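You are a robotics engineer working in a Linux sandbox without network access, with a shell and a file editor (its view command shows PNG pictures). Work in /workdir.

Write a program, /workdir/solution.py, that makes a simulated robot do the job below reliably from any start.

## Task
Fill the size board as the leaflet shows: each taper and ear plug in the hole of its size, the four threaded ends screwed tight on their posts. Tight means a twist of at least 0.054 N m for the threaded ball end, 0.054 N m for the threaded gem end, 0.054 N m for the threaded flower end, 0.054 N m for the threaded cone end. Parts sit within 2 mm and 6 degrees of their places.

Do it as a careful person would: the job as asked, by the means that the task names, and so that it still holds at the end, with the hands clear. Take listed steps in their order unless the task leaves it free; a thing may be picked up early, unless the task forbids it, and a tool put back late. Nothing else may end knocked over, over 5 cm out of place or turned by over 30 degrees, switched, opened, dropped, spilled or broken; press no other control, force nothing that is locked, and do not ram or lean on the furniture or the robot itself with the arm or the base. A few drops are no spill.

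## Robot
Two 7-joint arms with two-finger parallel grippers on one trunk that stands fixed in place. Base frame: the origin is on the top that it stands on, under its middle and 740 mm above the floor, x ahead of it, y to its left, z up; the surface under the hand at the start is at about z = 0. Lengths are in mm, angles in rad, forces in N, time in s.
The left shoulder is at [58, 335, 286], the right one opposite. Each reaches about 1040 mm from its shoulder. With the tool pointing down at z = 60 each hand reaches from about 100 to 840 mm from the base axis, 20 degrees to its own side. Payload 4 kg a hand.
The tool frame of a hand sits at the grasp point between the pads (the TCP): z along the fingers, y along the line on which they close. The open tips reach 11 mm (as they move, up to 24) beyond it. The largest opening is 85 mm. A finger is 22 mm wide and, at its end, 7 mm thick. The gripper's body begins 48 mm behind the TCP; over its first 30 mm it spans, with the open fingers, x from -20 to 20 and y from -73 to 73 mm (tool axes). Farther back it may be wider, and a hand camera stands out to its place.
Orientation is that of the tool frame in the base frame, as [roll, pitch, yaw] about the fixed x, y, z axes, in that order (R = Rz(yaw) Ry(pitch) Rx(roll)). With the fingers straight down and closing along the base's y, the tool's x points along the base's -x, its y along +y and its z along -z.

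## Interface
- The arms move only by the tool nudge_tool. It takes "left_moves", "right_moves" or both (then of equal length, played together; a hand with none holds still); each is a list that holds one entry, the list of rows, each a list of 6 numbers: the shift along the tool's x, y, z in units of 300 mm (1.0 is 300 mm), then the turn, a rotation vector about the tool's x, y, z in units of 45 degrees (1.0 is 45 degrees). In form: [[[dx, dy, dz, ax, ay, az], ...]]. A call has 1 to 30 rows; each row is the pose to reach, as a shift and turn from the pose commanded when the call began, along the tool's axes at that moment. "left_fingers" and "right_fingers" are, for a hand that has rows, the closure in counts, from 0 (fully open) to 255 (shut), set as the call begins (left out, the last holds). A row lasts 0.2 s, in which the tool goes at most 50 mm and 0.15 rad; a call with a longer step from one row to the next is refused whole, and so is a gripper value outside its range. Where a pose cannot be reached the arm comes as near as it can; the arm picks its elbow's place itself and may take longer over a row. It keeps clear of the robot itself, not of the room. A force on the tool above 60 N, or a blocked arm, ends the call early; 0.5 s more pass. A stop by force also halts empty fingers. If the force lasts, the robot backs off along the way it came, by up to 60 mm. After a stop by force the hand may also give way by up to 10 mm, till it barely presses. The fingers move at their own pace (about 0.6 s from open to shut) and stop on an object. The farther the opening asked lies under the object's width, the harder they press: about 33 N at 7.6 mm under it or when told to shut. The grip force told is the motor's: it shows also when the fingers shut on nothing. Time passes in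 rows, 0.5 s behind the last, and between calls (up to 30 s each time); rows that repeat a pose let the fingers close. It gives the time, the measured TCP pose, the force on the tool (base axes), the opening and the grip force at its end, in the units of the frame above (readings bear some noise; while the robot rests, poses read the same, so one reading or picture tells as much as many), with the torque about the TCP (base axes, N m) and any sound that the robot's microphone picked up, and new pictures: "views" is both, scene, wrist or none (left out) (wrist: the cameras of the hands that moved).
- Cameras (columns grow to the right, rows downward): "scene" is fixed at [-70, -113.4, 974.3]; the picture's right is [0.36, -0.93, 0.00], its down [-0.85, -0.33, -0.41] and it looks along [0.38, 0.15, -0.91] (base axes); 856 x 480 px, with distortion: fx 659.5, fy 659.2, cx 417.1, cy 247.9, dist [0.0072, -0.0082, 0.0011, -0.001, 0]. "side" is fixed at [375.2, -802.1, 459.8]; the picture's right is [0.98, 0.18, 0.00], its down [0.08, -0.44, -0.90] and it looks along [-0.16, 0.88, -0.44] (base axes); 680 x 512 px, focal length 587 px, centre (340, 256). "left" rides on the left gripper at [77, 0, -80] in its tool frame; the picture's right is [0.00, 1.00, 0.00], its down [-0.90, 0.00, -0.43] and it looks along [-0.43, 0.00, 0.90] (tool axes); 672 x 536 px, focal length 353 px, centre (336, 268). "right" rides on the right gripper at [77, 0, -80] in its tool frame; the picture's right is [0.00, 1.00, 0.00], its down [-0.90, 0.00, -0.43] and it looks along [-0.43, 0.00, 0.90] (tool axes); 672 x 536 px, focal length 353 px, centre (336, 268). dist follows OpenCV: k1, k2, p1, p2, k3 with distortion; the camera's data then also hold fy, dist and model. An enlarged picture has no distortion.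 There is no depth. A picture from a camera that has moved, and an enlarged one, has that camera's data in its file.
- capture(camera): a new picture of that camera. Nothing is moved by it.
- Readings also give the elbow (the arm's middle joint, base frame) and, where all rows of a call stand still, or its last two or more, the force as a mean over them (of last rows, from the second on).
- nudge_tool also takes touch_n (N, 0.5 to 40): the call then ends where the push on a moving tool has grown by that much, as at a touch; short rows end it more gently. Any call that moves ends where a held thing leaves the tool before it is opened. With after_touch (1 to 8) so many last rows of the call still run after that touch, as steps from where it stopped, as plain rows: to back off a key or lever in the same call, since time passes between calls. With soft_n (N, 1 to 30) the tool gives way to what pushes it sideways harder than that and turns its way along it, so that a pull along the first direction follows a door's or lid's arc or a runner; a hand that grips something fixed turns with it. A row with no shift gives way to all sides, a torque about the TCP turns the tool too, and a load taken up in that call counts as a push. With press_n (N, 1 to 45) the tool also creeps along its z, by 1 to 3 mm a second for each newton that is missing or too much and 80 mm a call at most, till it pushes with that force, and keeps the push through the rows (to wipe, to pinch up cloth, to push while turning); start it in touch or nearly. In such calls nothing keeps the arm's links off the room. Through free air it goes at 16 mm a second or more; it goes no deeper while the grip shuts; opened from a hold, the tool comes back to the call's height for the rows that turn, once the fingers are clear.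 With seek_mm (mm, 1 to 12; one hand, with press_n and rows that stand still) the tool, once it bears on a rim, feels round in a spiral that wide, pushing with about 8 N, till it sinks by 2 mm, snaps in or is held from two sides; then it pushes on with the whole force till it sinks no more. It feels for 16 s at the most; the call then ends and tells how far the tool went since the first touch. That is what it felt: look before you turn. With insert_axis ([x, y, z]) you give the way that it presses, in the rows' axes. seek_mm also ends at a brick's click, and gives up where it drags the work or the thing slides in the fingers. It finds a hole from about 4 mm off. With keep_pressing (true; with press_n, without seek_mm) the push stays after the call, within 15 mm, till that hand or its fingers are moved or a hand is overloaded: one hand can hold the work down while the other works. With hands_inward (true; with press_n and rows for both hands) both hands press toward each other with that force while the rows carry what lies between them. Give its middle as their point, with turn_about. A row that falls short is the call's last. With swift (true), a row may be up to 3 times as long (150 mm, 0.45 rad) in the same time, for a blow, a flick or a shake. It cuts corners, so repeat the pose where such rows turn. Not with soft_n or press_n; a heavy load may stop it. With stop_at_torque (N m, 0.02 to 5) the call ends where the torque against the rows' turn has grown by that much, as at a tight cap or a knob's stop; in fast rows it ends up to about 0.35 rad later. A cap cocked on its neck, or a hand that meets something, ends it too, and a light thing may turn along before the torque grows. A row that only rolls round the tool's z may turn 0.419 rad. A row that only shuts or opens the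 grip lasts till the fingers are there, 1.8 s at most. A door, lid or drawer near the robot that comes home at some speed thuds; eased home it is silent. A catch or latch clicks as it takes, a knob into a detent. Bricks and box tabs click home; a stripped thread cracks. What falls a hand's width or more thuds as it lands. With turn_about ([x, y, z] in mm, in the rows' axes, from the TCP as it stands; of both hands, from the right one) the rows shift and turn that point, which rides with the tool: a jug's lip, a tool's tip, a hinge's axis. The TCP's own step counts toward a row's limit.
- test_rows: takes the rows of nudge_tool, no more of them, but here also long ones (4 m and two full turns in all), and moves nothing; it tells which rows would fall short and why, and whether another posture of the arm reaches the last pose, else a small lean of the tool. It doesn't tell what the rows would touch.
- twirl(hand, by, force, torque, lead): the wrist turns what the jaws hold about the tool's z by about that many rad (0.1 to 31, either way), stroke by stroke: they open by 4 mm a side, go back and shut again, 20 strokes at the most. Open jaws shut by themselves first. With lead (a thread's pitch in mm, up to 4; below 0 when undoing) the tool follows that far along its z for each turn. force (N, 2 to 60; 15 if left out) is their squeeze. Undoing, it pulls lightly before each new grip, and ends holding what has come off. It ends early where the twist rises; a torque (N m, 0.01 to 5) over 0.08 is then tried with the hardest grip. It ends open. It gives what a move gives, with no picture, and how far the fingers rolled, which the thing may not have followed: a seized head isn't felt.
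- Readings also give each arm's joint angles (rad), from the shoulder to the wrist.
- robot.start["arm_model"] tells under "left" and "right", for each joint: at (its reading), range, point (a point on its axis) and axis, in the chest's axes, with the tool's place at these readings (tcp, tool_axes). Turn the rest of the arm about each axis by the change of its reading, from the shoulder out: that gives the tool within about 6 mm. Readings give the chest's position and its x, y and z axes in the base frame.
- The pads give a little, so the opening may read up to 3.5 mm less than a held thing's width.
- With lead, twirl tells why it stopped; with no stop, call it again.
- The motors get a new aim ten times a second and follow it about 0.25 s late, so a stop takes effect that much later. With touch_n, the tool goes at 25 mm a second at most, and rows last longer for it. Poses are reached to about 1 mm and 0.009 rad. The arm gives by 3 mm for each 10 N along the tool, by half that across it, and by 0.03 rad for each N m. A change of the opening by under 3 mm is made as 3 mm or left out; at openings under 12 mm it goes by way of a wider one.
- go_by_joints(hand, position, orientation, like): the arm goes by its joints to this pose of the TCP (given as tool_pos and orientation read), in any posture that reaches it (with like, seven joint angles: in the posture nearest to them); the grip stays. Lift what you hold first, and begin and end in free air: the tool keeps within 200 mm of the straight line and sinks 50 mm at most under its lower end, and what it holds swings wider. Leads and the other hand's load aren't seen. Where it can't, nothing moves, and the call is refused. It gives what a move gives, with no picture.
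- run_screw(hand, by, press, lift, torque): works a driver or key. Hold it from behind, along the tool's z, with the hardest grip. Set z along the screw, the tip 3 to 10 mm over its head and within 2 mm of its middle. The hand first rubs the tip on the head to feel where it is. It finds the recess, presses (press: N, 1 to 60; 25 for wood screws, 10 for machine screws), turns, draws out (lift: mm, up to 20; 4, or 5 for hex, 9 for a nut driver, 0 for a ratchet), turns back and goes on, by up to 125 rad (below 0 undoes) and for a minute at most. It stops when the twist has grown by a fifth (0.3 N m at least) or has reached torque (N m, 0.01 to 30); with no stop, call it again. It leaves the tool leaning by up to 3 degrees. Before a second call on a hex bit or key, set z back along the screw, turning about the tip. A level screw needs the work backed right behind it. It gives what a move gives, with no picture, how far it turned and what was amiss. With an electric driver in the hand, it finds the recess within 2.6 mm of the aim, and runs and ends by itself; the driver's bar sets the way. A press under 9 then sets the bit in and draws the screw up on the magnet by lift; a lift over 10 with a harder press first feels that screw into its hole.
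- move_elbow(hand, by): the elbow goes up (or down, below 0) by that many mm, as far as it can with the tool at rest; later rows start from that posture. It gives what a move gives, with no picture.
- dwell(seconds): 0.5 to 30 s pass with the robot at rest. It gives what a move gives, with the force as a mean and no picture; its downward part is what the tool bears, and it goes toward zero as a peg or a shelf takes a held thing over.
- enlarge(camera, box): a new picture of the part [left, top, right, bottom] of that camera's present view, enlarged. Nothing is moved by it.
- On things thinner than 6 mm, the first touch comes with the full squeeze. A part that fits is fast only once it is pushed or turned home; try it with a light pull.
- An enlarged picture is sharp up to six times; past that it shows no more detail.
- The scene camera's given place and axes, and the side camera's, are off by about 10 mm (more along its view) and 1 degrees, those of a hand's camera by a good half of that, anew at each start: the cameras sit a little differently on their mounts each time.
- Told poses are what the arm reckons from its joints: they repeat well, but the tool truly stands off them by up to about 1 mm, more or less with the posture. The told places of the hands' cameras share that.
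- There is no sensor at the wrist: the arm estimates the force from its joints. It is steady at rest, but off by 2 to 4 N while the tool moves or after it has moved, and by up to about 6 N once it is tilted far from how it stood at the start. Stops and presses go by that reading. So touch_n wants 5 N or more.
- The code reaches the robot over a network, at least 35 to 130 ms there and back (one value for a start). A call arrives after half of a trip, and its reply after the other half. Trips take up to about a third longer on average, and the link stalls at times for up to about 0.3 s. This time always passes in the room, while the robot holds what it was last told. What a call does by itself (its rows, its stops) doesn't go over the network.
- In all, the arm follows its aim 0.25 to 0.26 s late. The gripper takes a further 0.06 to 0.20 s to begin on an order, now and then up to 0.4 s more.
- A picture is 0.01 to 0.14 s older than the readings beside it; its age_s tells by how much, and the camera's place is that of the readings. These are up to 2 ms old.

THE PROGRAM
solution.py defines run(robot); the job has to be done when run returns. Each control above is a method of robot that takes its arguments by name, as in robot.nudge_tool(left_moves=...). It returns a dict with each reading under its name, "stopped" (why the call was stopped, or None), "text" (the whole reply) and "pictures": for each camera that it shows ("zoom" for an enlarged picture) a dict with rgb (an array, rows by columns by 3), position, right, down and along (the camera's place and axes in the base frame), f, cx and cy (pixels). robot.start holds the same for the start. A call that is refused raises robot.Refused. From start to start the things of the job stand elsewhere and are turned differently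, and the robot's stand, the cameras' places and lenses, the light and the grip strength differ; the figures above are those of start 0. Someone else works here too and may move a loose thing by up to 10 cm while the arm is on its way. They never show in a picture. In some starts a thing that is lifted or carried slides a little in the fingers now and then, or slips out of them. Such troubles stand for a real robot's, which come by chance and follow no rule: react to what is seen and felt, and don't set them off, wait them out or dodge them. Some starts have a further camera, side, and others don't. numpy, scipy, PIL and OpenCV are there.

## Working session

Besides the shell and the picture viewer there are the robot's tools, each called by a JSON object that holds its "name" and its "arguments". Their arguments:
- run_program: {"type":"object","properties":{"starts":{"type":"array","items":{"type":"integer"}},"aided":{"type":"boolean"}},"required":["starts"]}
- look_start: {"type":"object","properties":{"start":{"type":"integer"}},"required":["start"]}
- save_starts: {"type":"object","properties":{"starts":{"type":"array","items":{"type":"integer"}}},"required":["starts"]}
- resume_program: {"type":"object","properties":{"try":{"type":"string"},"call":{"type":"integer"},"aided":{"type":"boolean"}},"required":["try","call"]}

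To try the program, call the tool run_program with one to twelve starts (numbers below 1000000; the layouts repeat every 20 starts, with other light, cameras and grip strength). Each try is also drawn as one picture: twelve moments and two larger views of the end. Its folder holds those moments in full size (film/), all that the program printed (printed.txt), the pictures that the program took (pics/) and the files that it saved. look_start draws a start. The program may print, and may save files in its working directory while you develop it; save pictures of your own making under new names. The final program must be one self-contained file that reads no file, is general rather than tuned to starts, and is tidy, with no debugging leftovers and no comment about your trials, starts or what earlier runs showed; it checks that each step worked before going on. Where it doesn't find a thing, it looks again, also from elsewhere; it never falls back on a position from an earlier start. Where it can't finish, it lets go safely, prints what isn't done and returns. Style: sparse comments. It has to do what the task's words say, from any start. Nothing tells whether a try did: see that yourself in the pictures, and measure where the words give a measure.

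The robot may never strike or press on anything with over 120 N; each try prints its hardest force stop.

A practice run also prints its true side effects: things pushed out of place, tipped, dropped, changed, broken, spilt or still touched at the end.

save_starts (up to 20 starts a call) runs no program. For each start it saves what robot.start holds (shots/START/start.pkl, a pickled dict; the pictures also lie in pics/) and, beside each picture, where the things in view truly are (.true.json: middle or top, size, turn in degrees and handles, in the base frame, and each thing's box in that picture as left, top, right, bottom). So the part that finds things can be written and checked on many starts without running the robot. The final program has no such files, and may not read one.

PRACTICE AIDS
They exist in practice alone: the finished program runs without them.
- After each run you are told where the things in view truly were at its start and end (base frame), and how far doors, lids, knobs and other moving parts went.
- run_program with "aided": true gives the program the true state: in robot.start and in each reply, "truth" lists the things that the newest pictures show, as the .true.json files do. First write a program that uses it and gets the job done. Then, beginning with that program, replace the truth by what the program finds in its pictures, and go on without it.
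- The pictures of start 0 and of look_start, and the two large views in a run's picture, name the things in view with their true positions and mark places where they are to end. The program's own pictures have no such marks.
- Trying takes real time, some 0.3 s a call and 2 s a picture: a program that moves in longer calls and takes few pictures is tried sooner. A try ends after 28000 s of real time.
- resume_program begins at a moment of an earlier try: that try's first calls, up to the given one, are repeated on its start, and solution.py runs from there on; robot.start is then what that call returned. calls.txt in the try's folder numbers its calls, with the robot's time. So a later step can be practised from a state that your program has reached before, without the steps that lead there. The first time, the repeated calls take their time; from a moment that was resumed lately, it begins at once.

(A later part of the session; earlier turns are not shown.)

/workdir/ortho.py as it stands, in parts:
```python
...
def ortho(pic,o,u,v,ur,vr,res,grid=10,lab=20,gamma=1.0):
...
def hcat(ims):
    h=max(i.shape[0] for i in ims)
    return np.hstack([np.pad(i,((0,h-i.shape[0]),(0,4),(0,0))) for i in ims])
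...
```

```bash
cd /workdir; cat src/20_arm.py; cat solution.py; cat devlib.py; cat ortho.py; cat mont.py
```

```text
# ---------------------------------------------------------------- the robot's body

MAST = [cylinder([0, 0, 0], [0, 0, 42], 51), cylinder([0, 0, 40], [0, 0, 90], 42),
        box(ORIGIN, [-112, -27, 86], [68, 27, 106]), cylinder([-3, 0, 105], [-220, 0, 1000], 19)]
PAD_HALF_WIDTH = 11.0
PAD_LENGTH = 37.0
SWIVELS = np.array([0, 0.25, -0.25, 0.5, -0.5, 0.8, -0.8, 1.1, -1.1])
JOINT_WEIGHTS = np.array([1.0, 1.5, 1.0, 1.5, 0.6, 0.9, 0.25])


def tip_reach(width):
    """How far the fingertips stand out beyond the TCP at this opening."""
    return np.sqrt(57.15 ** 2 - (width / 2 - 4.8) ** 2) - 32.75


def hand_spheres(width):
    """Rows of x, y, z, radius in the tool frame. The radii include a margin."""
    y, tip = width / 2, tip_reach(width)
    half = [(x, y + t, tip, 0.6) for x in (0, 11) for t in (0, 7)]
    half += [(x, y + 3.5, tip - d, 4.3) for x in (2.5, 7.5) for d in (4, 11, 19, 28)]
    half += [(3, y + 9, tip - d, 6) for d in (12, 22)]
    half += [(5, y + 8, tip - 40, 12), (11, (y + 20) / 2, (tip - 120) / 2, 12)]
    half += [(5, (y + 26) * (1 - t) + 60 * t, (tip - 50) * (1 - t) - 70 * t, 14) for t in (0, 0.33, 0.66, 1)]
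    half += [(0, 14, -68, 22), (0, 27, -88, 22), (19, 19, -119, 19)]
    spheres = {(sx * a, sy * b, c, r) for a, b, c, r in half for sx in (1, -1) for sy in (1, -1)}
    spheres |= {(-47, b, c, 16) for b in (-8, 8) for c in (-95, -112)}
    spheres |= {(80, 0, -103, 27), (50, 0, -122, 14)}
    spheres |= {(a, b, -158, 20) for a in (42, 68) for b in (-30, 0, 30)}
    spheres |= {(0, 0, -c, 47) for c in (145, 180, 215, 250, 280)}
    return np.array(sorted(spheres))


def euler_zyz(frame, sign):
    return (np.arctan2(sign * frame[..., 1, 2], sign * frame[..., 0, 2]),
            np.arccos(np.clip(frame[..., 2, 2], -1, 1)) * sign,
            np.arctan2(sign * frame[..., 2, 1], -sign * frame[..., 2, 0]))


class Chain:
    """Kinematics of one arm, from the model that the robot tells."""

    def __init__(self, start, hand):
        model = start["arm_model"][hand]
        chest = Pose(np.array(start["chest position"]), np.array(start["chest axes"]).T)
        self.limits = np.array(model["range"])
        self.points = chest.apply(model["point"])
        self.axes = unit(np.array(model["axis"]) @ chest.R.T)
        self.tool = chest @ Pose(np.array(model["tcp"]), np.array(model["tool_axes"]).T)
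        self.tool, self.points, self.axes = self.forward(-np.array(model["at"]))
        self.signs = np.sign(self.axes[np.arange(7), [2, 1, 2, 1, 2, 1, 2]])
        heights = self.points[:, 2]
        self.upper, self.fore = heights[3] - heights[1], heights[5] - heights[3]
        self.wrist = self.tool.p[2] - heights[5]
        self.shoulder = np.r_[self.points[0, :2], heights[1]]
        self.column = cylinder(self.shoulder * [1, 1, 0], self.shoulder + 45 * EZ, 48)

    def forward(self, q):
        frame, shift = np.eye(3), np.zeros(q.shape[:-1] + (3,))
        points, axes = [], []
        for i in range(7):
            points.append(frame @ self.points[i] + shift)
            axes.append(frame @ self.axes[i] + 0 * shift)
            frame = frame @ turn(self.axes[i], q[..., i])
            shift = points[-1] - frame @ self.points[i]
        return Pose(shift, frame) @ self.tool, np.stack(points, -2), np.stack(axes, -2)

    def _ideal_inverse(self, p, frame, swivel, flip):
        to_wrist = p - self.wrist * frame[..., 2] - self.shoulder
        u = unit(to_wrist)
        cosine = (norm(to_wrist) ** 2 - self.upper ** 2 - self.fore ** 2) / (2 * self.upper * self.fore)
        bend = np.arccos(np.clip(cosine, -1, 1))
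        lift = np.arctan2(self.fore * np.sin(bend), self.upper + self.fore * np.cos(bend))[..., None]
        level = unit(np.cross(EZ, u))
        v = np.cos(swivel)[..., None] * np.cross(u, level) + np.sin(swivel)[..., None] * level
        z, y = np.cos(lift) * u + np.sin(lift) * v, np.cross(v, u)
        upper = np.stack([np.cross(y, z), y, z], -1)
        wrist = np.swapaxes(upper @ turn(EY, bend), -1, -2) @ frame @ self.tool.R.T
        angles = np.broadcast_arrays(*euler_zyz(upper, 1), bend, *euler_zyz(wrist, flip))
        return np.stack(angles, -1) * self.signs

    def inverse(self, pose, swivel, flip):
        """Joint angles for an elbow swivel and a wrist flip, and their margin to the limits."""
        aim = pose.p
        for _ in range(3):
            q = self._ideal_inverse(aim, pose.R, swivel, flip)
            miss = pose.p - self.forward(q)[0].p
            aim = aim + miss
        return q, np.where(norm(miss) < 2, self.margin(q), -1.0)

    def margin(self, q):
        return np.minimum(q - self.limits[:, 0], self.limits[:, 1] - q).min(-1)

    def follow(self, q, pose):
        """The joint angles that the arm comes to when it moves on from q to a pose nearby."""
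        for _ in range(5):
            tool, points, axes = self.forward(q)
            twist = to_rotvec((pose.R @ np.swapaxes(tool.R, -1, -2)).reshape(-1, 3, 3)).reshape(tool.p.shape)
            error = np.concatenate([pose.p - tool.p, 300 * twist], -1)
            jacobian = np.concatenate([np.cross(axes, tool.p[..., None, :] - points), 300 * axes], -1)
            damped = np.swapaxes(jacobian, -1, -2) @ jacobian + 50 * np.eye(6)
            q = q + (jacobian @ np.linalg.solve(damped, error[..., None]))[..., 0]
        return q, np.where(norm(error) < 2, self.margin(q), -1.0)

    def link_spheres(self, q):
        """Spheres along the upper arm and forearm."""
        points = self.forward(q)[1]
        t = np.linspace(0, 1, 7)[1:, None]
        upper = points[..., 1:2, :] * (1 - t[1:]) + points[..., 3:4, :] * t[1:]
        fore = points[..., 3:4, :] * (1 - t) + points[..., 5:6, :] * t
        return np.concatenate([upper, fore], -2), np.array([68.0] * 4 + [75] + [62] * 6)

    def link_solids(self, q):
        tool, points, _ = self.forward(q)
        ends = [points[1], points[3], points[5], tool.apply([0, 0, -100])]
        solids = [cylinder(a - 45 * unit(b - a), b + 45 * unit(b - a), 55) for a, b in zip(ends, ends[1:])]
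        return solids + [box(tool, [-60, -75, -170], [100, 75, 25]), self.column]


class Arm:
    """One arm with its gripper and camera: plans and makes its moves."""

    def __init__(self, rig, hand):
        self.rig, self.hand = rig, hand
        self.chain = Chain(rig.reading, hand)
        self.aim = self.pose
        self.load = np.zeros((0, 4))
        self.mount = rig.nominal_mount(hand)

    def read(self, name):
        return np.array(self.rig.reading[f"{self.hand}_{name}"], float)

    @property
    def pose(self):
        return Pose(self.read("tool_pos"), Rotation.from_euler("xyz", self.read("orientation")).as_matrix())

    @property
    def q(self):
        return self.read("joint angles")

    @property
    def width(self):
        return float(self.read("gripper_width"))

    @property
    def other(self):
        return self.rig.arms[HANDS[1 - HANDS.index(self.hand)]]

    def own_solids(self, other_q=None):
        return MAST + self.other.chain.link_solids(self.other.q if other_q is None else other_q)

    def hand_gap(self, poses, solids, spheres, enough=60.0):
        return clearance(solids + [self.chain.column], poses.apply(spheres[:, :3]), spheres[:, 3], enough).min(-1)

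    def link_gap(self, q, solids):
        points, radii = self.chain.link_spheres(q)
        fore = clearance([self.chain.column], points[..., -4:, :], radii[-4:]).min(-1)
        return np.minimum(clearance(solids, points, radii).min(-1), fore)

    def postures(self, poses, solids, near, then=None):
        """The best posture for each pose, with its cost (inf if none); then lists poses to go on to."""
        count = len(poses.p)
        swivel, flip = (a.ravel() for a in np.meshgrid(SWIVELS, [1, -1]))
        q, margin = self.chain.inverse(poses.pick(np.s_[:, None]), swivel, flip)
        rows, columns = np.nonzero(margin > 0.04)
        best, cost = np.zeros((count, 7)), np.full(count, np.inf)
        if not len(rows):
            return best, cost
        q, margin = q[rows, columns], margin[rows, columns]
        gap = self.link_gap(q, solids)
        for pose in then or []:
            later, later_margin = self.chain.follow(q, pose.pick(rows))
            margin, gap = np.minimum(margin, later_margin), np.minimum(gap, self.link_gap(later, solids))
        price = (0.25 * np.abs(q - near) @ JOINT_WEIGHTS + 0.5 * swivel[columns] ** 2
                 + 4 * np.maximum(0.3 - margin, 0) + 0.03 * np.maximum(40 - gap, 0)
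                 + 2 * np.maximum(0.25 - np.abs(q[:, 5]), 0))
        price[(margin < 0.04) | (gap < 0)] = np.inf
        order = np.argsort(-price)
        best[rows[order]], cost[rows[order]] = q[order], price[order]
        return best, cost

    def _gap(self, q, solids, spheres):
        return np.minimum(self.hand_gap(self.chain.forward(q)[0], solids, spheres, 30), self.link_gap(q, solids))

    def _stops(self, start, goal, solids, spheres, rng):
        """Postures that a way round may lead through: above both ends, and scattered between them."""
        stops = []
        for q, rise in itertools.product((start, goal), (50, 120, 220)):
            raised, margin = self.chain.follow(q, self.chain.forward(q)[0].shifted(rise * EZ))
            stops += [raised] * bool(margin > 0.03)
        t = rng.uniform(0, 1, (250, 1))
        scattered = start + (goal - start) * t + rng.normal(0, 1, (250, 7)) * rng.uniform(0.05, 0.5, (250, 1))
        stops = np.array(stops + list(scattered[self.chain.margin(scattered) > 0.05]))
        return stops[self._gap(stops, solids, spheres) > 15][:70]

    def route(self, goal, solids, attempt=0):
        """Postures to go through, by straight lines in joint space; None if there is no way."""
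        start = self.q
        spheres = np.vstack([hand_spheres(self.width), self.load])
        ends = np.array([start, goal])
        end_points, end_gaps = self.chain.forward(ends)[0].p, self._gap(ends, solids, spheres)

        def free(a, b):
            q = np.linspace(a, b, int(np.abs(b - a) @ JOINT_WEIGHTS / 0.035) + 3)
            away = norm(self.chain.forward(q)[0].p[:, None] - end_points)
            needed = np.minimum((end_gaps - 2 + 0.1 * away).min(1), 12)
            return np.all(self._gap(q, solids, spheres) >= needed)

        if attempt == 0 and free(start, goal):
            return [goal]
        nodes = np.vstack([ends, self._stops(start, goal, solids, spheres, np.random.default_rng(attempt))])
        lengths = np.abs(nodes[:, None] - nodes) @ JOINT_WEIGHTS + 0.3
        lengths[0, 1] = lengths[1, 0] = 0
        checked = set()
        for _ in range(200):
            before = dijkstra(lengths, indices=1, return_predecessors=True)[1]
            if before[0] < 0:
                break
            path = [0]
            while path[-1] != 1:
                path.append(before[path[-1]])
            for a, b in zip(path, path[1:]):
                if (a, b) not in checked and not free(nodes[a], nodes[b]):
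                    lengths[a, b] = lengths[b, a] = 0
                    break
                checked.add((a, b))
            else:
                return list(nodes[path[1:]])
        return None

    def travel(self, goal, pose, solids):
        """Goes through free air to the pose, in the posture goal."""
        solids = solids + self.own_solids()
        for attempt in range(3):
            stops = self.route(goal, solids, attempt)
            try:
                for stop in stops or []:
                    pieces = int(np.abs(stop - self.q)[:6].max() / 1.0) + 1
                    for q in np.linspace(self.q, stop, pieces + 1)[1:]:
                        self._go(q, pose if np.allclose(q, goal) else self.chain.forward(q)[0])
                if stops:
                    return
            except self.rig.robot.Refused:
                continue
        raise Setback(f"the {self.hand} arm found no way")

    def _go(self, q, pose):
        orientation = Rotation.from_matrix(pose.R).as_euler("xyz")
        reply = self.rig.call("go_by_joints", hand=self.hand, position=pose.p.tolist(),
                              orientation=orientation.tolist(), like=q.tolist())
        self.aim = self.pose if reply["stopped"] else pose
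        if reply["stopped"]:
            raise Setback(reply["stopped"])

    def nudge(self, rows, **options):
        return self.rig.call("nudge_tool", **{f"{self.hand}_moves": [np.asarray(rows, float).tolist()]}, **options)

    def slide(self, pose, step=12.0, **options):
        """Moves in a straight line. Returns why it stopped short, or None."""
        shift = self.aim.inverse() @ pose
        twist = to_rotvec(shift.R)
        count = min(int(max(norm(shift.p) / step, norm(twist) / 0.1)) + 1, 29)
        shares = np.r_[np.arange(1, count + 1) / count, 1][:, None]
        stopped = self.nudge(shares * np.r_[shift.p / 300, twist / (45 * DEG)], **options)["stopped"]
        short = norm(self.pose.p - pose.p) > 2.5
        self.aim = self.pose if stopped or short else pose
        return stopped or ("fell short" if short else None)

    def press(self, force, rows=4, **options):
        reply = self.nudge(np.zeros((rows, 6)), press_n=force, **options)
        self.aim = self.pose
        return reply

    def fingers(self, width):
        counts = int(np.clip(round((85.1 - width) * 3), 0, 255))
        return self.nudge(np.zeros((3, 6)), **{f"{self.hand}_fingers": counts})


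class Rig:
    """The robot with its latest readings."""

    def __init__(self, robot):
        self.robot, self.reading = robot, robot.start
        self.arms = {hand: Arm(self, hand) for hand in HANDS}

    def call(self, name, **arguments):
        self.reading = getattr(self.robot, name)(**arguments)
        return self.reading

    def nominal_mount(self, hand):
        picture = self.robot.start["pictures"][hand]
        tool = Pose(np.array(self.robot.start[f"{hand}_tool_pos"]),
                    Rotation.from_euler("xyz", self.robot.start[f"{hand}_orientation"]).as_matrix())
        axes = np.stack([picture["right"], picture["down"], picture["along"]], 1)
        return tool.inverse() @ Pose(np.array(picture["position"]), Rotation.from_matrix(axes).as_matrix())
import sys,pickle,time
sys.path.insert(0,'/workdir')
from lib import *
def run(robot):
    t0=time.time()
    rig=Rig(robot); out=[]
    room=[box(ORIGIN,[-2000,-2000,-100],[2000,2000,100]),box(ORIGIN,[600,-2000,0],[2000,2000,2000]),box(ORIGIN,[-2000,630,0],[2000,2000,2000]),
          box(Pose(np.array([390,0,0.]),turn(EY,30*DEG)),[0,-400,0],[200,400,310])]
    def go(h,x,y,z,yaw,pitch=0):
        a=rig.arms[h]; P=Pose(np.array([x,y,z],float),turn(EZ,yaw)@turn(EY,pitch)@DOWN)
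        q,c=a.postures(P.pick(None),room+a.own_solids(),a.q)
        if not np.isfinite(c[0]): print('no posture',h,x,y,z,yaw); return False
        try: a.travel(q[0],P,room)
        except Setback as e: print('setback',h,x,y,z,yaw,e); return False
        return True
    def snap(h):
        r=robot.capture(camera=h); out.append((h,rig.arms[h].pose,r['pictures'][h],r.get('truth')))
    park={'left':(300,400,340,0),'right':(300,-450,340,0)}
    for h in HANDS: go(h,*park[h])
    for h,stops in (('left',[(330,330,300,0),(330,60,300,0),(330,60,300,3.0),(330,330,300,3.0),(300,400,300,1.4)]),('right',[(330,-400,300,0),(330,-150,300,0),(330,-150,300,-3.0),(330,-400,300,-3.0),(170,-600,300,2.2)])):
        for s in stops:
            if go(h,*s): snap(h)
        go(h,*park[h])
    pickle.dump((out,robot.start['truth'],{h:rig.arms[h].mount for h in HANDS}),open('survey.pkl','wb'))
    print(time.time()-t0,rig.reading['clock'])
import numpy as np, pickle, os, time
from scipy.spatial.transform import Rotation as Rot
def rpy(o): return Rot.from_euler('xyz', o).as_matrix()
def rz(a): return Rot.from_euler('z', a).as_matrix()
def ry(a): return Rot.from_euler('y', a).as_matrix()
def rx(a): return Rot.from_euler('x', a).as_matrix()
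DOWN=np.diag([-1.,1,-1])
class Dev:
    def __init__(s, robot):
        s.r=robot; s.last=robot.start; s.log=[]
    def pose(s,h): return np.array(s.last[h+'_tool_pos']), rpy(s.last[h+'_orientation'])
    def rows(s,h,p,R,step=45,astep=0.14):
        p0,R0=s.pose(h)
        R=R0 if R is None else R
        d=R0.T@(np.array(p,float)-p0); rv=Rot.from_matrix(R0.T@R).as_rotvec()
        n=int(max(1,np.ceil(np.linalg.norm(d)/step),np.ceil(np.linalg.norm(rv)/astep)))
        return [list(map(float,np.r_[d*k/n/300, rv*k/n/(np.pi/4)])) for k in range(1,n+1)]
    def move(s,h,p,R=None,step=45,astep=0.14,fingers=None,hold=0,**kw):
        while True:
            rows=s.rows(h,p,R,step,astep)
            more=len(rows)+hold>30
            rows=rows[:30] if more else rows+[rows[-1]]*hold
            a={h+'_moves':[rows]}
            if fingers is not None: a[h+'_fingers']=int(fingers)
            s.last=s.r.nudge_tool(**a,**kw)
            if s.last['stopped']: print('STOPPED',s.last['stopped']); break
            if not more: break
        return s.last
    def grip(s,h,c,n=4):
        s.last=s.r.nudge_tool(**{h+'_moves':[[[0]*6]*n],h+'_fingers':int(c)}); return s.last
    def cap(s,c,tag=''):
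        r=s.r.capture(camera=c); s.log.append((tag,c,r,s.last)); return r
    def zoom(s,c,box,tag=''):
        r=s.r.enlarge(camera=c,box=[float(b) for b in box]); s.log.append((tag,c,r,s.last)); return r
    def save(s,name='log.pkl'): pickle.dump(s.log,open(name,'wb'))
def proj(pic,P):
    d=np.asarray(P,float)-pic['position']
    z=d@pic['along']
    return np.stack([pic['cx']+pic['f']*(d@pic['right'])/z, pic['cy']+pic['f']*(d@pic['down'])/z],-1)
def look_pose(target,dist,R):
    cam=np.array([77,0,-80.]); al=np.array([-0.431,0,0.902])
    return np.array(target,float)-R@(cam+al*dist)
from kin import *
def best_q(ch,p,R,q0=None):
    sw=np.linspace(-1.3,1.3,27); best=None
    for f1 in (1,-1):
      for f2 in (1,-1):
        Q,m=ch.inverse(np.array(p,float),R,sw,f1,f2)
        marg=np.minimum(Q-ch.limits[:,0],ch.limits[:,1]-Q).min(1)
        c=0.3*sw**2+5*np.maximum(0,0.3-marg)+(0 if q0 is None else 0.3*np.abs(Q-q0).sum(1))+1e3*((marg<0.01)|(m>2))+(f1<0)
        k=c.argmin()
        if best is None or c[k]<best[0]: best=(c[k],Q[k])
    return best[1] if best[0]<500 else None
def goj(s,h,p,R,verbose=False):
    if not hasattr(s,'ch'): s.ch={k:Chain(s.r.start,k) for k in ('left','right')}
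    q=best_q(s.ch[h],p,R,np.array(s.last[h+'_joint angles']))
    if q is None: print('no ik',h,p); return False
    t=s.last['clock']
    try: s.last=s.r.go_by_joints(hand=h,position=[float(v) for v in p],orientation=[float(v) for v in Rot.from_matrix(R).as_euler('xyz')],like=[float(v) for v in q])
    except s.r.Refused as e: print('refused',h,p,e); return False
    pp,RR=s.pose(h)
    print('goj',h,np.round(p),'err',np.round(pp-p,1),'rot',np.round(Rot.from_matrix(RR@R.T).magnitude(),3),'dq',np.round(np.array(s.last[h+'_joint angles'])-q,2),'dt',round(s.last['clock']-t,1),s.last['stopped'])
    if verbose: print(s.last['text'])
    return True
Dev.goj=goj
def view_R(az,el):
    """tool orientation for a camera looking along azimuth az, el rad off the vertical"""
    return rz(az)@ry(0.4456-el)@DOWN
def zoom_at(s,h,P,half,tag=''):
    p,R=s.pose(h)
    pic=dict(position=p+R@[77,0,-80.],right=R@[0,1,0],down=R@[-.902,0,-.431],along=R@[-.431,0,.902],f=352.7,cx=336,cy=268)
    u=proj(pic,P); w=max(56,half*352.7/((np.array(P)-pic['position'])@pic['along'])); hh=w*536/672
    cx=np.clip(u[0],w,672-w); cy=np.clip(u[1],hh,536-hh)
    return s.zoom(h,[cx-w,cy-hh,cx+w,cy+hh],tag)
Dev.zoom_at=zoom_at
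def brief(r,h,tag=''):
    txt=[l for l in r['text'].split('\n') if not l.startswith(('left_','right_','chest','clock','left joints','right joints','hardest','stops so'))]
    print(tag,'t',r['clock'],r[h+'_tool_pos'],'F',r[h+'_contact_force'],'T',r[h+'_torque'],'w',r[h+'_gripper_width'],r[h+'_gripper_force'],' | '.join(txt)[:330])
def fine(s,h,p,R,n=3,show=False):
    for k in range(n):
        r=s.move(h,p,R,step=10,hold=2); e=s.pose(h)[0]-p
        if show: print('  fine',np.round(e,2),np.round(Rot.from_matrix(s.pose(h)[1]@R.T).as_rotvec(),4))
        if np.abs(e).max()<0.15: break
Dev.fine=fine
def cnt(w): return int(np.clip((85.1-w)/0.333,0,255))
def truth(r,name,size=None):
    return [(t['centre'],t['tilt'],t['yaw'],t['foot_top_z']) for t in r.get('truth',[]) if name in t['name'] and (size is None or t['size'][0]==size)]
import cv2,numpy as np
def proj(pic,P):
    d=np.asarray(P,float)-pic['position']; z=d@pic['along']
    return np.stack([pic['cx']+pic['f']*(d@pic['right'])/z, pic['cy']+pic.get('fy',pic['f'])*(d@pic['down'])/z],-1)
def ortho(pic,o,u,v,ur,vr,res,grid=10,lab=20,gamma=1.0):
    U,V=np.meshgrid(np.arange(ur[0],ur[1],1/res),np.arange(vr[0],vr[1],1/res))
    P=np.array(o)+U[...,None]*np.array(u)+V[...,None]*np.array(v)
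    q=(proj(pic,P)-0.5).astype(np.float32)
    im=cv2.remap(pic['rgb'][...,::-1].copy(),q[...,0],q[...,1],cv2.INTER_LINEAR)
    im=(255*(im/255.)**gamma).astype(np.uint8); g=im.copy()
    for a in np.arange(np.ceil(ur[0]/grid)*grid,ur[1],grid):
        x=int(round((a-ur[0])*res)); cv2.line(g,(x,0),(x,im.shape[0]),(0,255,255),1)
        if abs(a/lab-round(a/lab))<1e-6: cv2.putText(im,'%g'%a,(x-8,12),0,0.4,(0,0,255),1);cv2.putText(g,'%g'%a,(x-8,12),0,0.4,(0,0,255),1)
    for a in np.arange(np.ceil(vr[0]/grid)*grid,vr[1],grid):
        y=int(round((a-vr[0])*res)); cv2.line(g,(0,y),(im.shape[1],y),(0,255,255),1)
        if abs(a/lab-round(a/lab))<1e-6: cv2.putText(im,'%g'%a,(0,y+4),0,0.4,(0,0,255),1);cv2.putText(g,'%g'%a,(0,y+4),0,0.4,(0,0,255),1)
    return cv2.addWeighted(im,0.75,g,0.25,0)
def hcat(ims):
    h=max(i.shape[0] for i in ims)
    return np.hstack([np.pad(i,((0,h-i.shape[0]),(0,4),(0,0))) for i in ims])
from scipy.spatial.transform import Rotation as Rot
def fix(pic,cal):
    pic=dict(pic); C=np.stack([pic['right'],pic['down'],pic['along']],1)
    pic['position']=pic['position']+C@cal[:3]; C=C@Rot.from_rotvec(cal[3:6]/300).as_matrix(); pic['right'],pic['down'],pic['along']=C.T; pic['f']*=1+cal[6]/100
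    return pic
#!/usr/bin/env python3
"""mont.py out cols scale files..."""
import sys,cv2,numpy as np,os
out,cols,sc=sys.argv[1],int(sys.argv[2]),float(sys.argv[3])
ims=[]
for f in sys.argv[4:]:
    im=cv2.imread(f); im=cv2.resize(im,None,fx=sc,fy=sc,interpolation=cv2.INTER_AREA if sc<1 else cv2.INTER_CUBIC)
    cv2.putText(im,os.path.basename(f)[:-4],(3,14),0,0.45,(0,0,255),1); ims.append(im)
h=max(i.shape[0] for i in ims); w=max(i.shape[1] for i in ims)
rows=-(-len(ims)//cols)
M=np.zeros((rows*h,cols*w,3),np.uint8)
for k,i in enumerate(ims): M[k//cols*h:k//cols*h+i.shape[0],k%cols*w:k%cols*w+i.shape[1]]=i
cv2.imwrite(out,M)
```

```bash
cd /workdir; python3 mont.py tmp/m.png 4 0.5 shots/{0,1,2,4,6,8,11,13,14,16,17,19}/pics/*scene.png; ls shots/6/pics; ls runs; head -c 2500 shots/6/pics/000_scene.true.json
```

```text
000_left.json
000_left.png
000_left.true.json
000_right.json
000_right.png
000_right.true.json
000_scene.json
000_scene.png
000_scene.true.json
000_side.json
000_side.png
000_side.true.json
002_start0
003_start0
004_start0
005_start0
006_start0
007_start6
{"time_s": 0.0, "things": [{"name": "stretching taper", "centre": [251.0, 157.0, 37.0], "size": [12.0, 12.0, 65.0], "yaw": -107.0, "tilt": 0, "foot_top_z": [4.0, 69.0], "box": [467, 212, 474, 240]}, {"name": "stone ear plug", "centre": [119.0, -266.0, 10.0], "size": [14.0, 14.0, 20.0], "yaw": 158.0, "tilt": 0, "foot_top_z": [0.0, 20.0], "box": [315, 319, 326, 335]}, {"name": "stretching taper", "centre": [303.0, 164.0, 38.0], "size": [14.0, 14.0, 68.0], "yaw": -107.0, "tilt": 0, "foot_top_z": [4.0, 72.0], "box": [494, 211, 502, 241]}, {"name": "stone ear plug", "centre": [124.0, -200.0, 10.0], "size": [16.0, 16.0, 20.0], "yaw": 103.0, "tilt": 0, "foot_top_z": [0.0, 20.0], "box": [336, 300, 347, 315]}, {"name":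 "stretching taper", "centre": [237.0, 114.0, 40.0], "size": [16.0, 16.0, 72.0], "yaw": -107.0, "tilt": 0, "foot_top_z": [4.0, 76.0], "box": [455, 214, 464, 247]}, {"name": "stone ear plug", "centre": [30.0, -412.0, 10.0], "size": [18.0, 18.0, 20.0], "yaw": 2.0, "tilt": 0, "foot_top_z": [0.0, 20.0], "box": [193, 361, 210, 381]}, {"name": "stretching taper", "centre": [276.0, 78.0, 41.0], "size": [18.0, 18.0, 75.0], "yaw": -107.0, "tilt": 0, "foot_top_z": [4.0, 79.0], "box": [472, 219, 482, 255]}, {"name": "stone ear plug", "centre": [416.0, -465.0, 10.0], "size": [20.0, 20.0, 20.0], "yaw": -69.0, "tilt": 0, "foot_top_z": [0.0, 20.0], "box": [518, 434, 540, 463]}, {"name": "stretching taper", "centre": [175.0, 32.0, 39.0], "size": [20.0, 20.0, 78.0], "yaw": 2.0, "tilt": 0, "foot_top_z": [0.0, 78.0], "box": [410, 222, 422, 266]}, {"name": "stone ear plug", "centre": [389.0, 51.0, 10.0], "size": [22.0, 22.0, 20.0], "yaw": 110.0, "tilt": 0, "foot_top_z": [0.0, 20.0], "box": [532, 260, 545, 273]}, {"name": "threaded ball end", "centre": [307.0, -475.0, 7.0], "size": [15.0, 15.0, 22.0], "yaw": 57.0, "tilt": 88, "foot_top_z": [-2.0, 17.0], "box": [403, 428, 425, 450]}, {"name": "threaded gem end", "centre": [181.0, -375.0, 8.0], "size": [16.0, 16.0, 16.0], "yaw": -58.0, "tilt": 0, "foot_top_z": [0.0, 16.0], "box": [326, 364, 340, 381]}, {"name": "threaded flower end", "centre": [503.0, -397.0, 7.0], "size": [19.0, 18.0, 14.0], "yaw": 180.0, "tilt": 0, "foot_top_z": [0.0, 14.0], "box": [610, 414, 630, 433]}, {"name": "threaded cone end", "centre": [109.0, -497.0, 6.0], "size": [14.0, 14.0, 22.0], "yaw": -56.0, "tilt": 115, "foot_top_z": [-6.0, 17.0], "box": [212, 412, 229, 433]}, {"name": "suede tassel", "centre": [649.0, 200.0, 305.0], "size": [31.0, 124.0, 
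```

View /workdir/tmp/m.png

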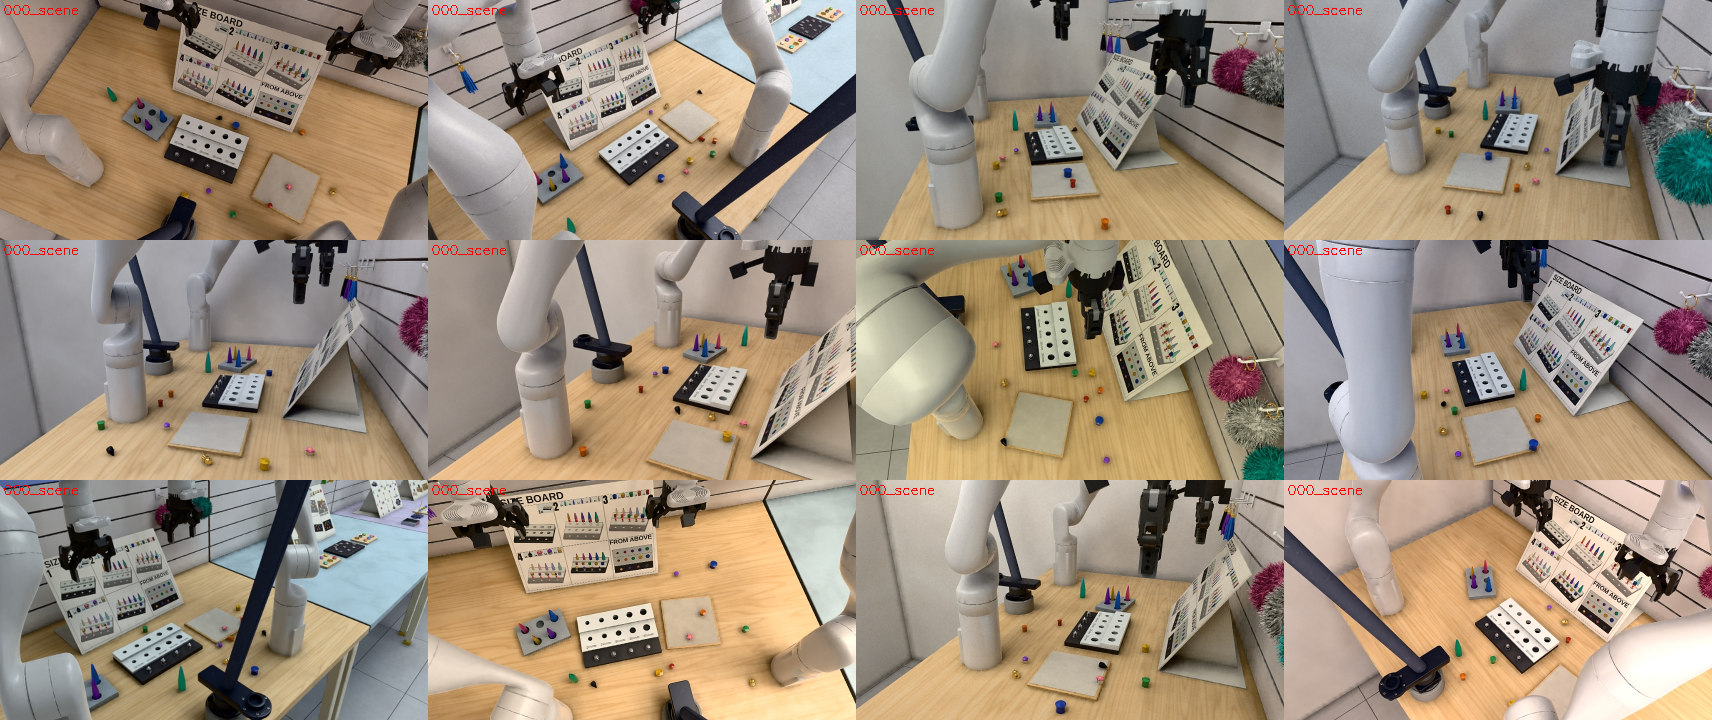

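```bash
cd /workdir; python3 - <<'E'
import json,glob,pickle,numpy as np
names=set()
for s in range(20):
    T={}
    for f in glob.glob(f'shots/{s}/pics/*.true.json'):
        for t in json.load(open(f))['things']:
            T[(t['name'],tuple(t['centre']))]=t; names.add(t['name'])
    st=pickle.load(open(f'shots/{s}/start.pkl','rb'))
    def g(n): return [(tuple(int(v) for v in t['centre'][:2]),int(t['yaw'])) for k,t in T.items() if n in t['name']]
    tas=sorted(t['centre'][1] for k,t in T.items() if 'tassel' in t['name']); pom=sorted(t['centre'][1] for k,t in T.items() if 'pom' in t['name'])
    print(s,'B',g('size board'),'L',g('leaflet'),'tas',tas,'pom',pom,'Ltool',np.round(st['left_tool_pos']),'Lelb',np.round(st['left_elbow']),'R',np.round(st['right_tool_pos']),np.round(st['right_elbow']))
print(names)
for k,t in T.items():
    if 'taper' not in t['name'] and 'plug' not in t['name']: print(t)
E
```

```text
0 B [] L [] tas [] pom [-400.0, -310.0] Ltool [424. 179. 318.] Lelb [187. 378. 684.] R [ 474. -267.  320.] [ 238. -475.  639.]
1 B [] L [] tas [] pom [-590.0, -410.0] Ltool [434. 150. 281.] Lelb [202. 341. 682.] R [ 554. -384.  244.] [ 285. -239.  629.]
2 B [] L [] tas [] pom [-450.0, -360.0] Ltool [367.  85. 336.] Lelb [142. 300. 698.] R [ 476. -408.  257.] [ 221. -255.  667.]
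3 B [] L [] tas [300.0] pom [-360.0] Ltool [434. 153. 301.] Lelb [199. 350. 683.] R [ 490. -234.  272.] [ 253. -431.  646.]
4 B [] L [] tas [] pom [-500.0, -410.0] Ltool [543.  11. 337.] Lelb [311. 219. 605.] R [ 553. -492.  246.] [ 315. -296.  619.]
5 B [] L [] tas [400.0] pom [-260.0] Ltool [469. 276. 318.] Lelb [207. 448. 662.] R [ 423. -179.  304.] [ 180. -364.  688.]
6 B [] L [] tas [200.0, 290.0] pom [] Ltool [538.  77. 317.] Lelb [293. 273. 632.] R [ 457. -295.  309.] [ 227. -510.  628.]
7 B [] L [] tas [400.0, 490.0] pom [] Ltool [471. 272. 283.] Lelb [211. 434. 665.] R [369. -72. 348.] [ 145. -290.  696.]
8 B [] L [((561, 25), -92)] tas [400.0] pom [] Ltool [422. 343. 331.] Lelb [202. 565. 605.] R [451. -89. 262.] [ 236. -298.  667.]
9 B [] L [] tas [350.0] pom [-310.0] Ltool [422. 184. 338.] Lelb [157. 346. 695.] R [ 433. -153.  268.] [ 208. -347.  679.]
10 B [] L [] tas [] pom [-350.0, -260.0] Ltool [425. 175. 350.] Lelb [158. 338. 695.] R [ 430. -162.  274.] [ 198. -349.  683.]
11 B [((305, -80), -90)] L [((579, -107), -86)] tas [] pom [] Ltool [376.  16. 278.] Lelb [173. 237. 680.] R [ 376. -265.  346.] [ 173. -506.  651.]
12 B [] L [((573, -79), -87)] tas [300.0] pom [] Ltool [419. 189. 272.] Lelb [170. 347. 692.] R [ 483. -249.  275.] [ 251. -455.  639.]
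13 B [] L [] tas [400.0, 490.0] pom [] Ltool [468. 277. 279.] Lelb [292. 538. 569.] R [367. -82. 347.] [ 142. -298.  697.]
14 B [] L [((567, -68), -88)] tas [] pom [-360.0] Ltool [456.  60. 252.] Lelb [243. 269. 660.] R [ 467. -278.  269.] [ 258. -510.  611.]
15 B [] L [] tas [400.0, 490.0] pom [] Ltool [432. 455. 297.] Lelb [158. 328. 695.] R [457. -54. 250.] [ 245. -264.  658.]
16 B [] L [] tas [450.0] pom [-210.0] Ltool [426. 337. 330.] Lelb [203. 557. 610.] R [454. -73. 246.] [ 242. -279.  662.]
17 B [] L [((588, -29), -92)] tas [] pom [-500.0] Ltool [543. -24. 294.] Lelb [307. 184. 594.] R [ 457. -502.  340.] [ 203. -317.  681.]
18 B [] L [] tas [400.0, 490.0] pom [] Ltool [432. 454. 305.] Lelb [155. 329. 696.] R [376.  13. 301.] [ 167. -213.  676.]
19 B [] L [((599, -19), -89)] tas [] pom [-360.0] Ltool [448. 103. 296.] Lelb [219. 306. 675.] R [ 488. -241.  285.] [ 243. -430.  652.]
{'threaded gem end', 'stretching taper', 'leaflet', 'threaded cone end', 'stone ear plug', 'threaded ball end', 'suede tassel', 'pompom keyring', 'threaded flower end', 'size board'}
{'name': 'threaded ball end', 'centre': [463.0, -94.0, 7.0], 'size': [15.0, 15.0, 22.0], 'yaw': 51.0, 'tilt': 88, 'foot_top_z': [-2.0, 17.0], 'box': [148, 190, 170, 211]}
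{'name': 'threaded gem end', 'centre': [463.0, -20.0, 8.0], 'size': [16.0, 16.0, 16.0], 'yaw': 174.0, 'tilt': 0, 'foot_top_z': [0.0, 16.0], 'box': [217, 195, 234, 211]}
{'name': 'threaded flower end', 'centre': [257.0, -310.0, 16.0], 'size': [19.0, 18.0, 14.0], 'yaw': -98.0, 'tilt': 0, 'foot_top_z': [9.0, 24.0]}
{'name': 'threaded cone end', 'centre': [142.0, -249.0, 6.0], 'size': [14.0, 14.0, 22.0], 'yaw': -80.0, 'tilt': 115, 'foot_top_z': [-6.0, 17.0]}
{'name': 'pompom keyring', 'centre': [649.0, -360.0, 309.0], 'size': [82.0, 115.0, 78.0], 'yaw': -94.0, 'tilt': 90, 'foot_top_z': [252.0, 367.0]}
{'name': 'leaflet', 'centre': [599.0, -19.0, 133.0], 'size': [420.0, 193.0, 265.0], 'yaw': -89.0, 'tilt': 0, 'foot_top_z': [0.0, 265.0], 'box': [0, 233, 469, 536]}
```

```bash
cd /workdir; cat > tmp/o.py <<'E'
import sys,pickle; sys.path.insert(0,'/workdir')
from ortho import *
rows=[]
for s in (2,4,6,8,17,13):
    st=pickle.load(open(f'shots/{s}/start.pkl','rb'))
    ims=[ortho(st['pictures'][c],[0,0,0],[1,0,0],[0,1,0],(-200,800),(100,900),0.42,100,100) for c in ('scene','side') if c in st['pictures']]
    for i in ims: cv2.putText(i,str(s),(200,40),0,1,(255,0,0),2)
    rows+=ims
while len(rows)%4: rows.append(rows[0]*0)
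cv2.imwrite('tmp/m.png',np.vstack([hcat(rows[i:i+4]) for i in range(0,len(rows),4)]))
E
python3 tmp/o.py
```

```text
(no output)
```

View /workdir/tmp/m.png

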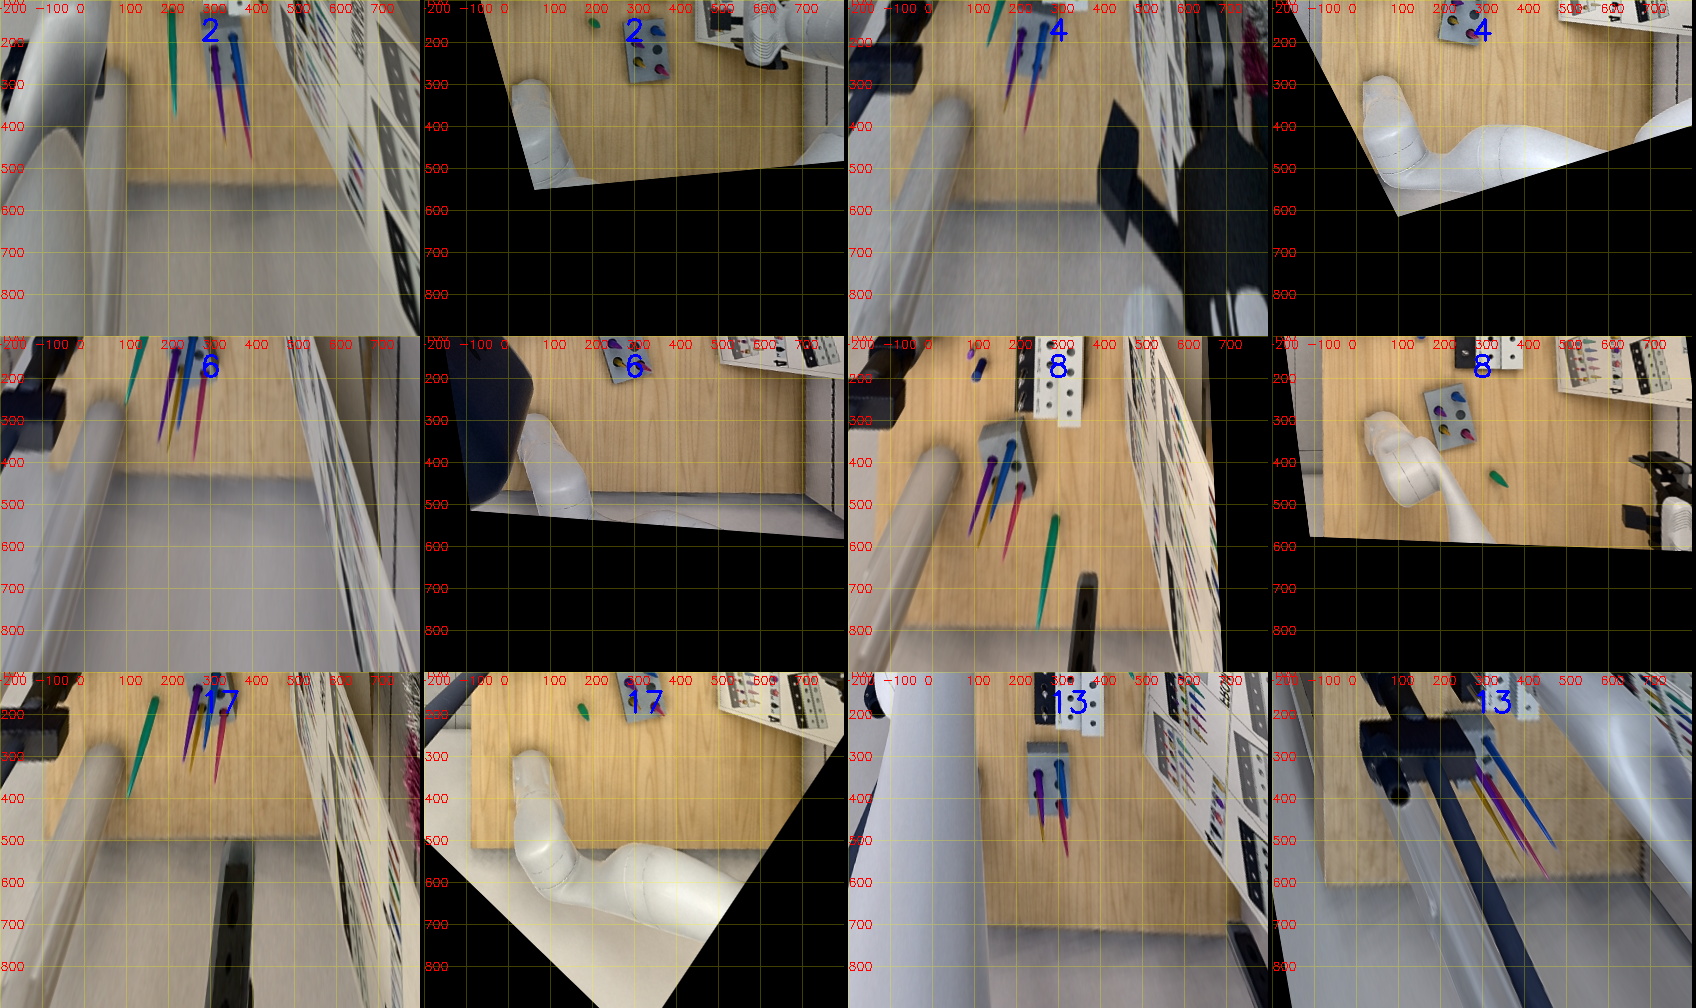

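```bash
cd /workdir
ls runs/007_start6/pics | head -30; python3 mont.py tmp/m.png 4 0.62 runs/007_start6/pics/*.png; python3 - <<'E'
import pickle,numpy as np
L=pickle.load(open('/workdir/runs/005_start0/log.pkl','rb'))
for tag,c,r,last in L[:8]:
    for k,p in r['pictures'].items():
        print(tag,k,{a:(np.round(b,3).tolist() if a!='rgb' else b.shape) for a,b in p.items() if not isinstance(b,str)})
E
```

```text
000_left.json
000_left.png
000_right.json
000_right.png
000_scene.json
000_scene.png
000_side.json
000_side.png
009_left.json
009_left.png
012_left.json
012_left.png
019_right.json
019_right.png
022_right.json
022_right.png
025_right.json
025_right.png
028_right.json
028_right.png
031_right.json
031_right.png
taper zoom {'position': [228.5, 374.3, 230.3], 'right': [0.0, 1.0, -0.004], 'down': [0.903, 0.001, 0.43], 'along': [0.43, -0.004, -0.903], 'f': 960.3, 'cx': 336.0, 'cy': 10.4, 'age_s': 0.05, 'rgb': (536, 672, 3)}
taper over zoom {'position': [228.3, -65.3, 159.8], 'right': [0.0, 1.0, -0.003], 'down': [0.903, 0.001, 0.429], 'along': [0.429, -0.003, -0.903], 'f': 1187.4, 'cx': 336.0, 'cy': 119.0, 'age_s': 0.027, 'rgb': (536, 672, 3)}
 scene {'position': [-70.0, -113.4, 974.3], 'right': [0.364, -0.932, 0.0], 'down': [-0.848, -0.331, -0.412], 'along': [0.384, 0.15, -0.911], 'f': 659.5, 'cx': 417.1, 'cy': 247.9, 'fy': 659.2, 'dist': [0.007, -0.008, 0.001, -0.001, 0.0], 'age_s': 0.088, 'rgb': (480, 856, 3)}
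plug zoom {'position': [338.8, -242.8, 230.1], 'right': [0.002, 1.0, -0.005], 'down': [0.903, 0.0, 0.429], 'along': [0.429, -0.006, -0.903], 'f': 1657.4, 'cx': 336.0, 'cy': -85.9, 'age_s': 0.021, 'rgb': (536, 672, 3)}
plug over zoom {'position': [180.7, 60.7, 137.6], 'right': [-0.004, 1.0, -0.009], 'down': [0.901, 0.007, 0.434], 'along': [0.434, -0.006, -0.901], 'f': 1779.4, 'cx': 336.0, 'cy': -28.1, 'age_s': 0.045, 'rgb': (536, 672, 3)}
 scene {'position': [-70.0, -113.4, 974.3], 'right': [0.364, -0.932, 0.0], 'down': [-0.848, -0.331, -0.412], 'along': [0.384, 0.15, -0.911], 'f': 659.5, 'cx': 417.1, 'cy': 247.9, 'fy': 659.2, 'dist': [0.007, -0.008, 0.001, -0.001, 0.0], 'age_s': 0.081, 'rgb': (480, 856, 3)}
gem zoom {'position': [55.7, -35.7, 230.3], 'right': [-0.001, 1.0, -0.004], 'down': [0.904, 0.002, 0.428], 'along': [0.428, -0.003, -0.904], 'f': 1657.4, 'cx': 336.0, 'cy': -85.9, 'age_s': 0.042, 'rgb': (536, 672, 3)}
gem over zoom {'position': [121.8, 42.0, 140.8], 'right': [-0.002, 1.0, 0.0], 'down': [0.902, 0.001, 0.432], 'along': [0.432, 0.001, -0.902], 'f': 1718.6, 'cx': 336.0, 'cy': -57.0, 'age_s': 0.026, 'rgb': (536, 672, 3)}
```

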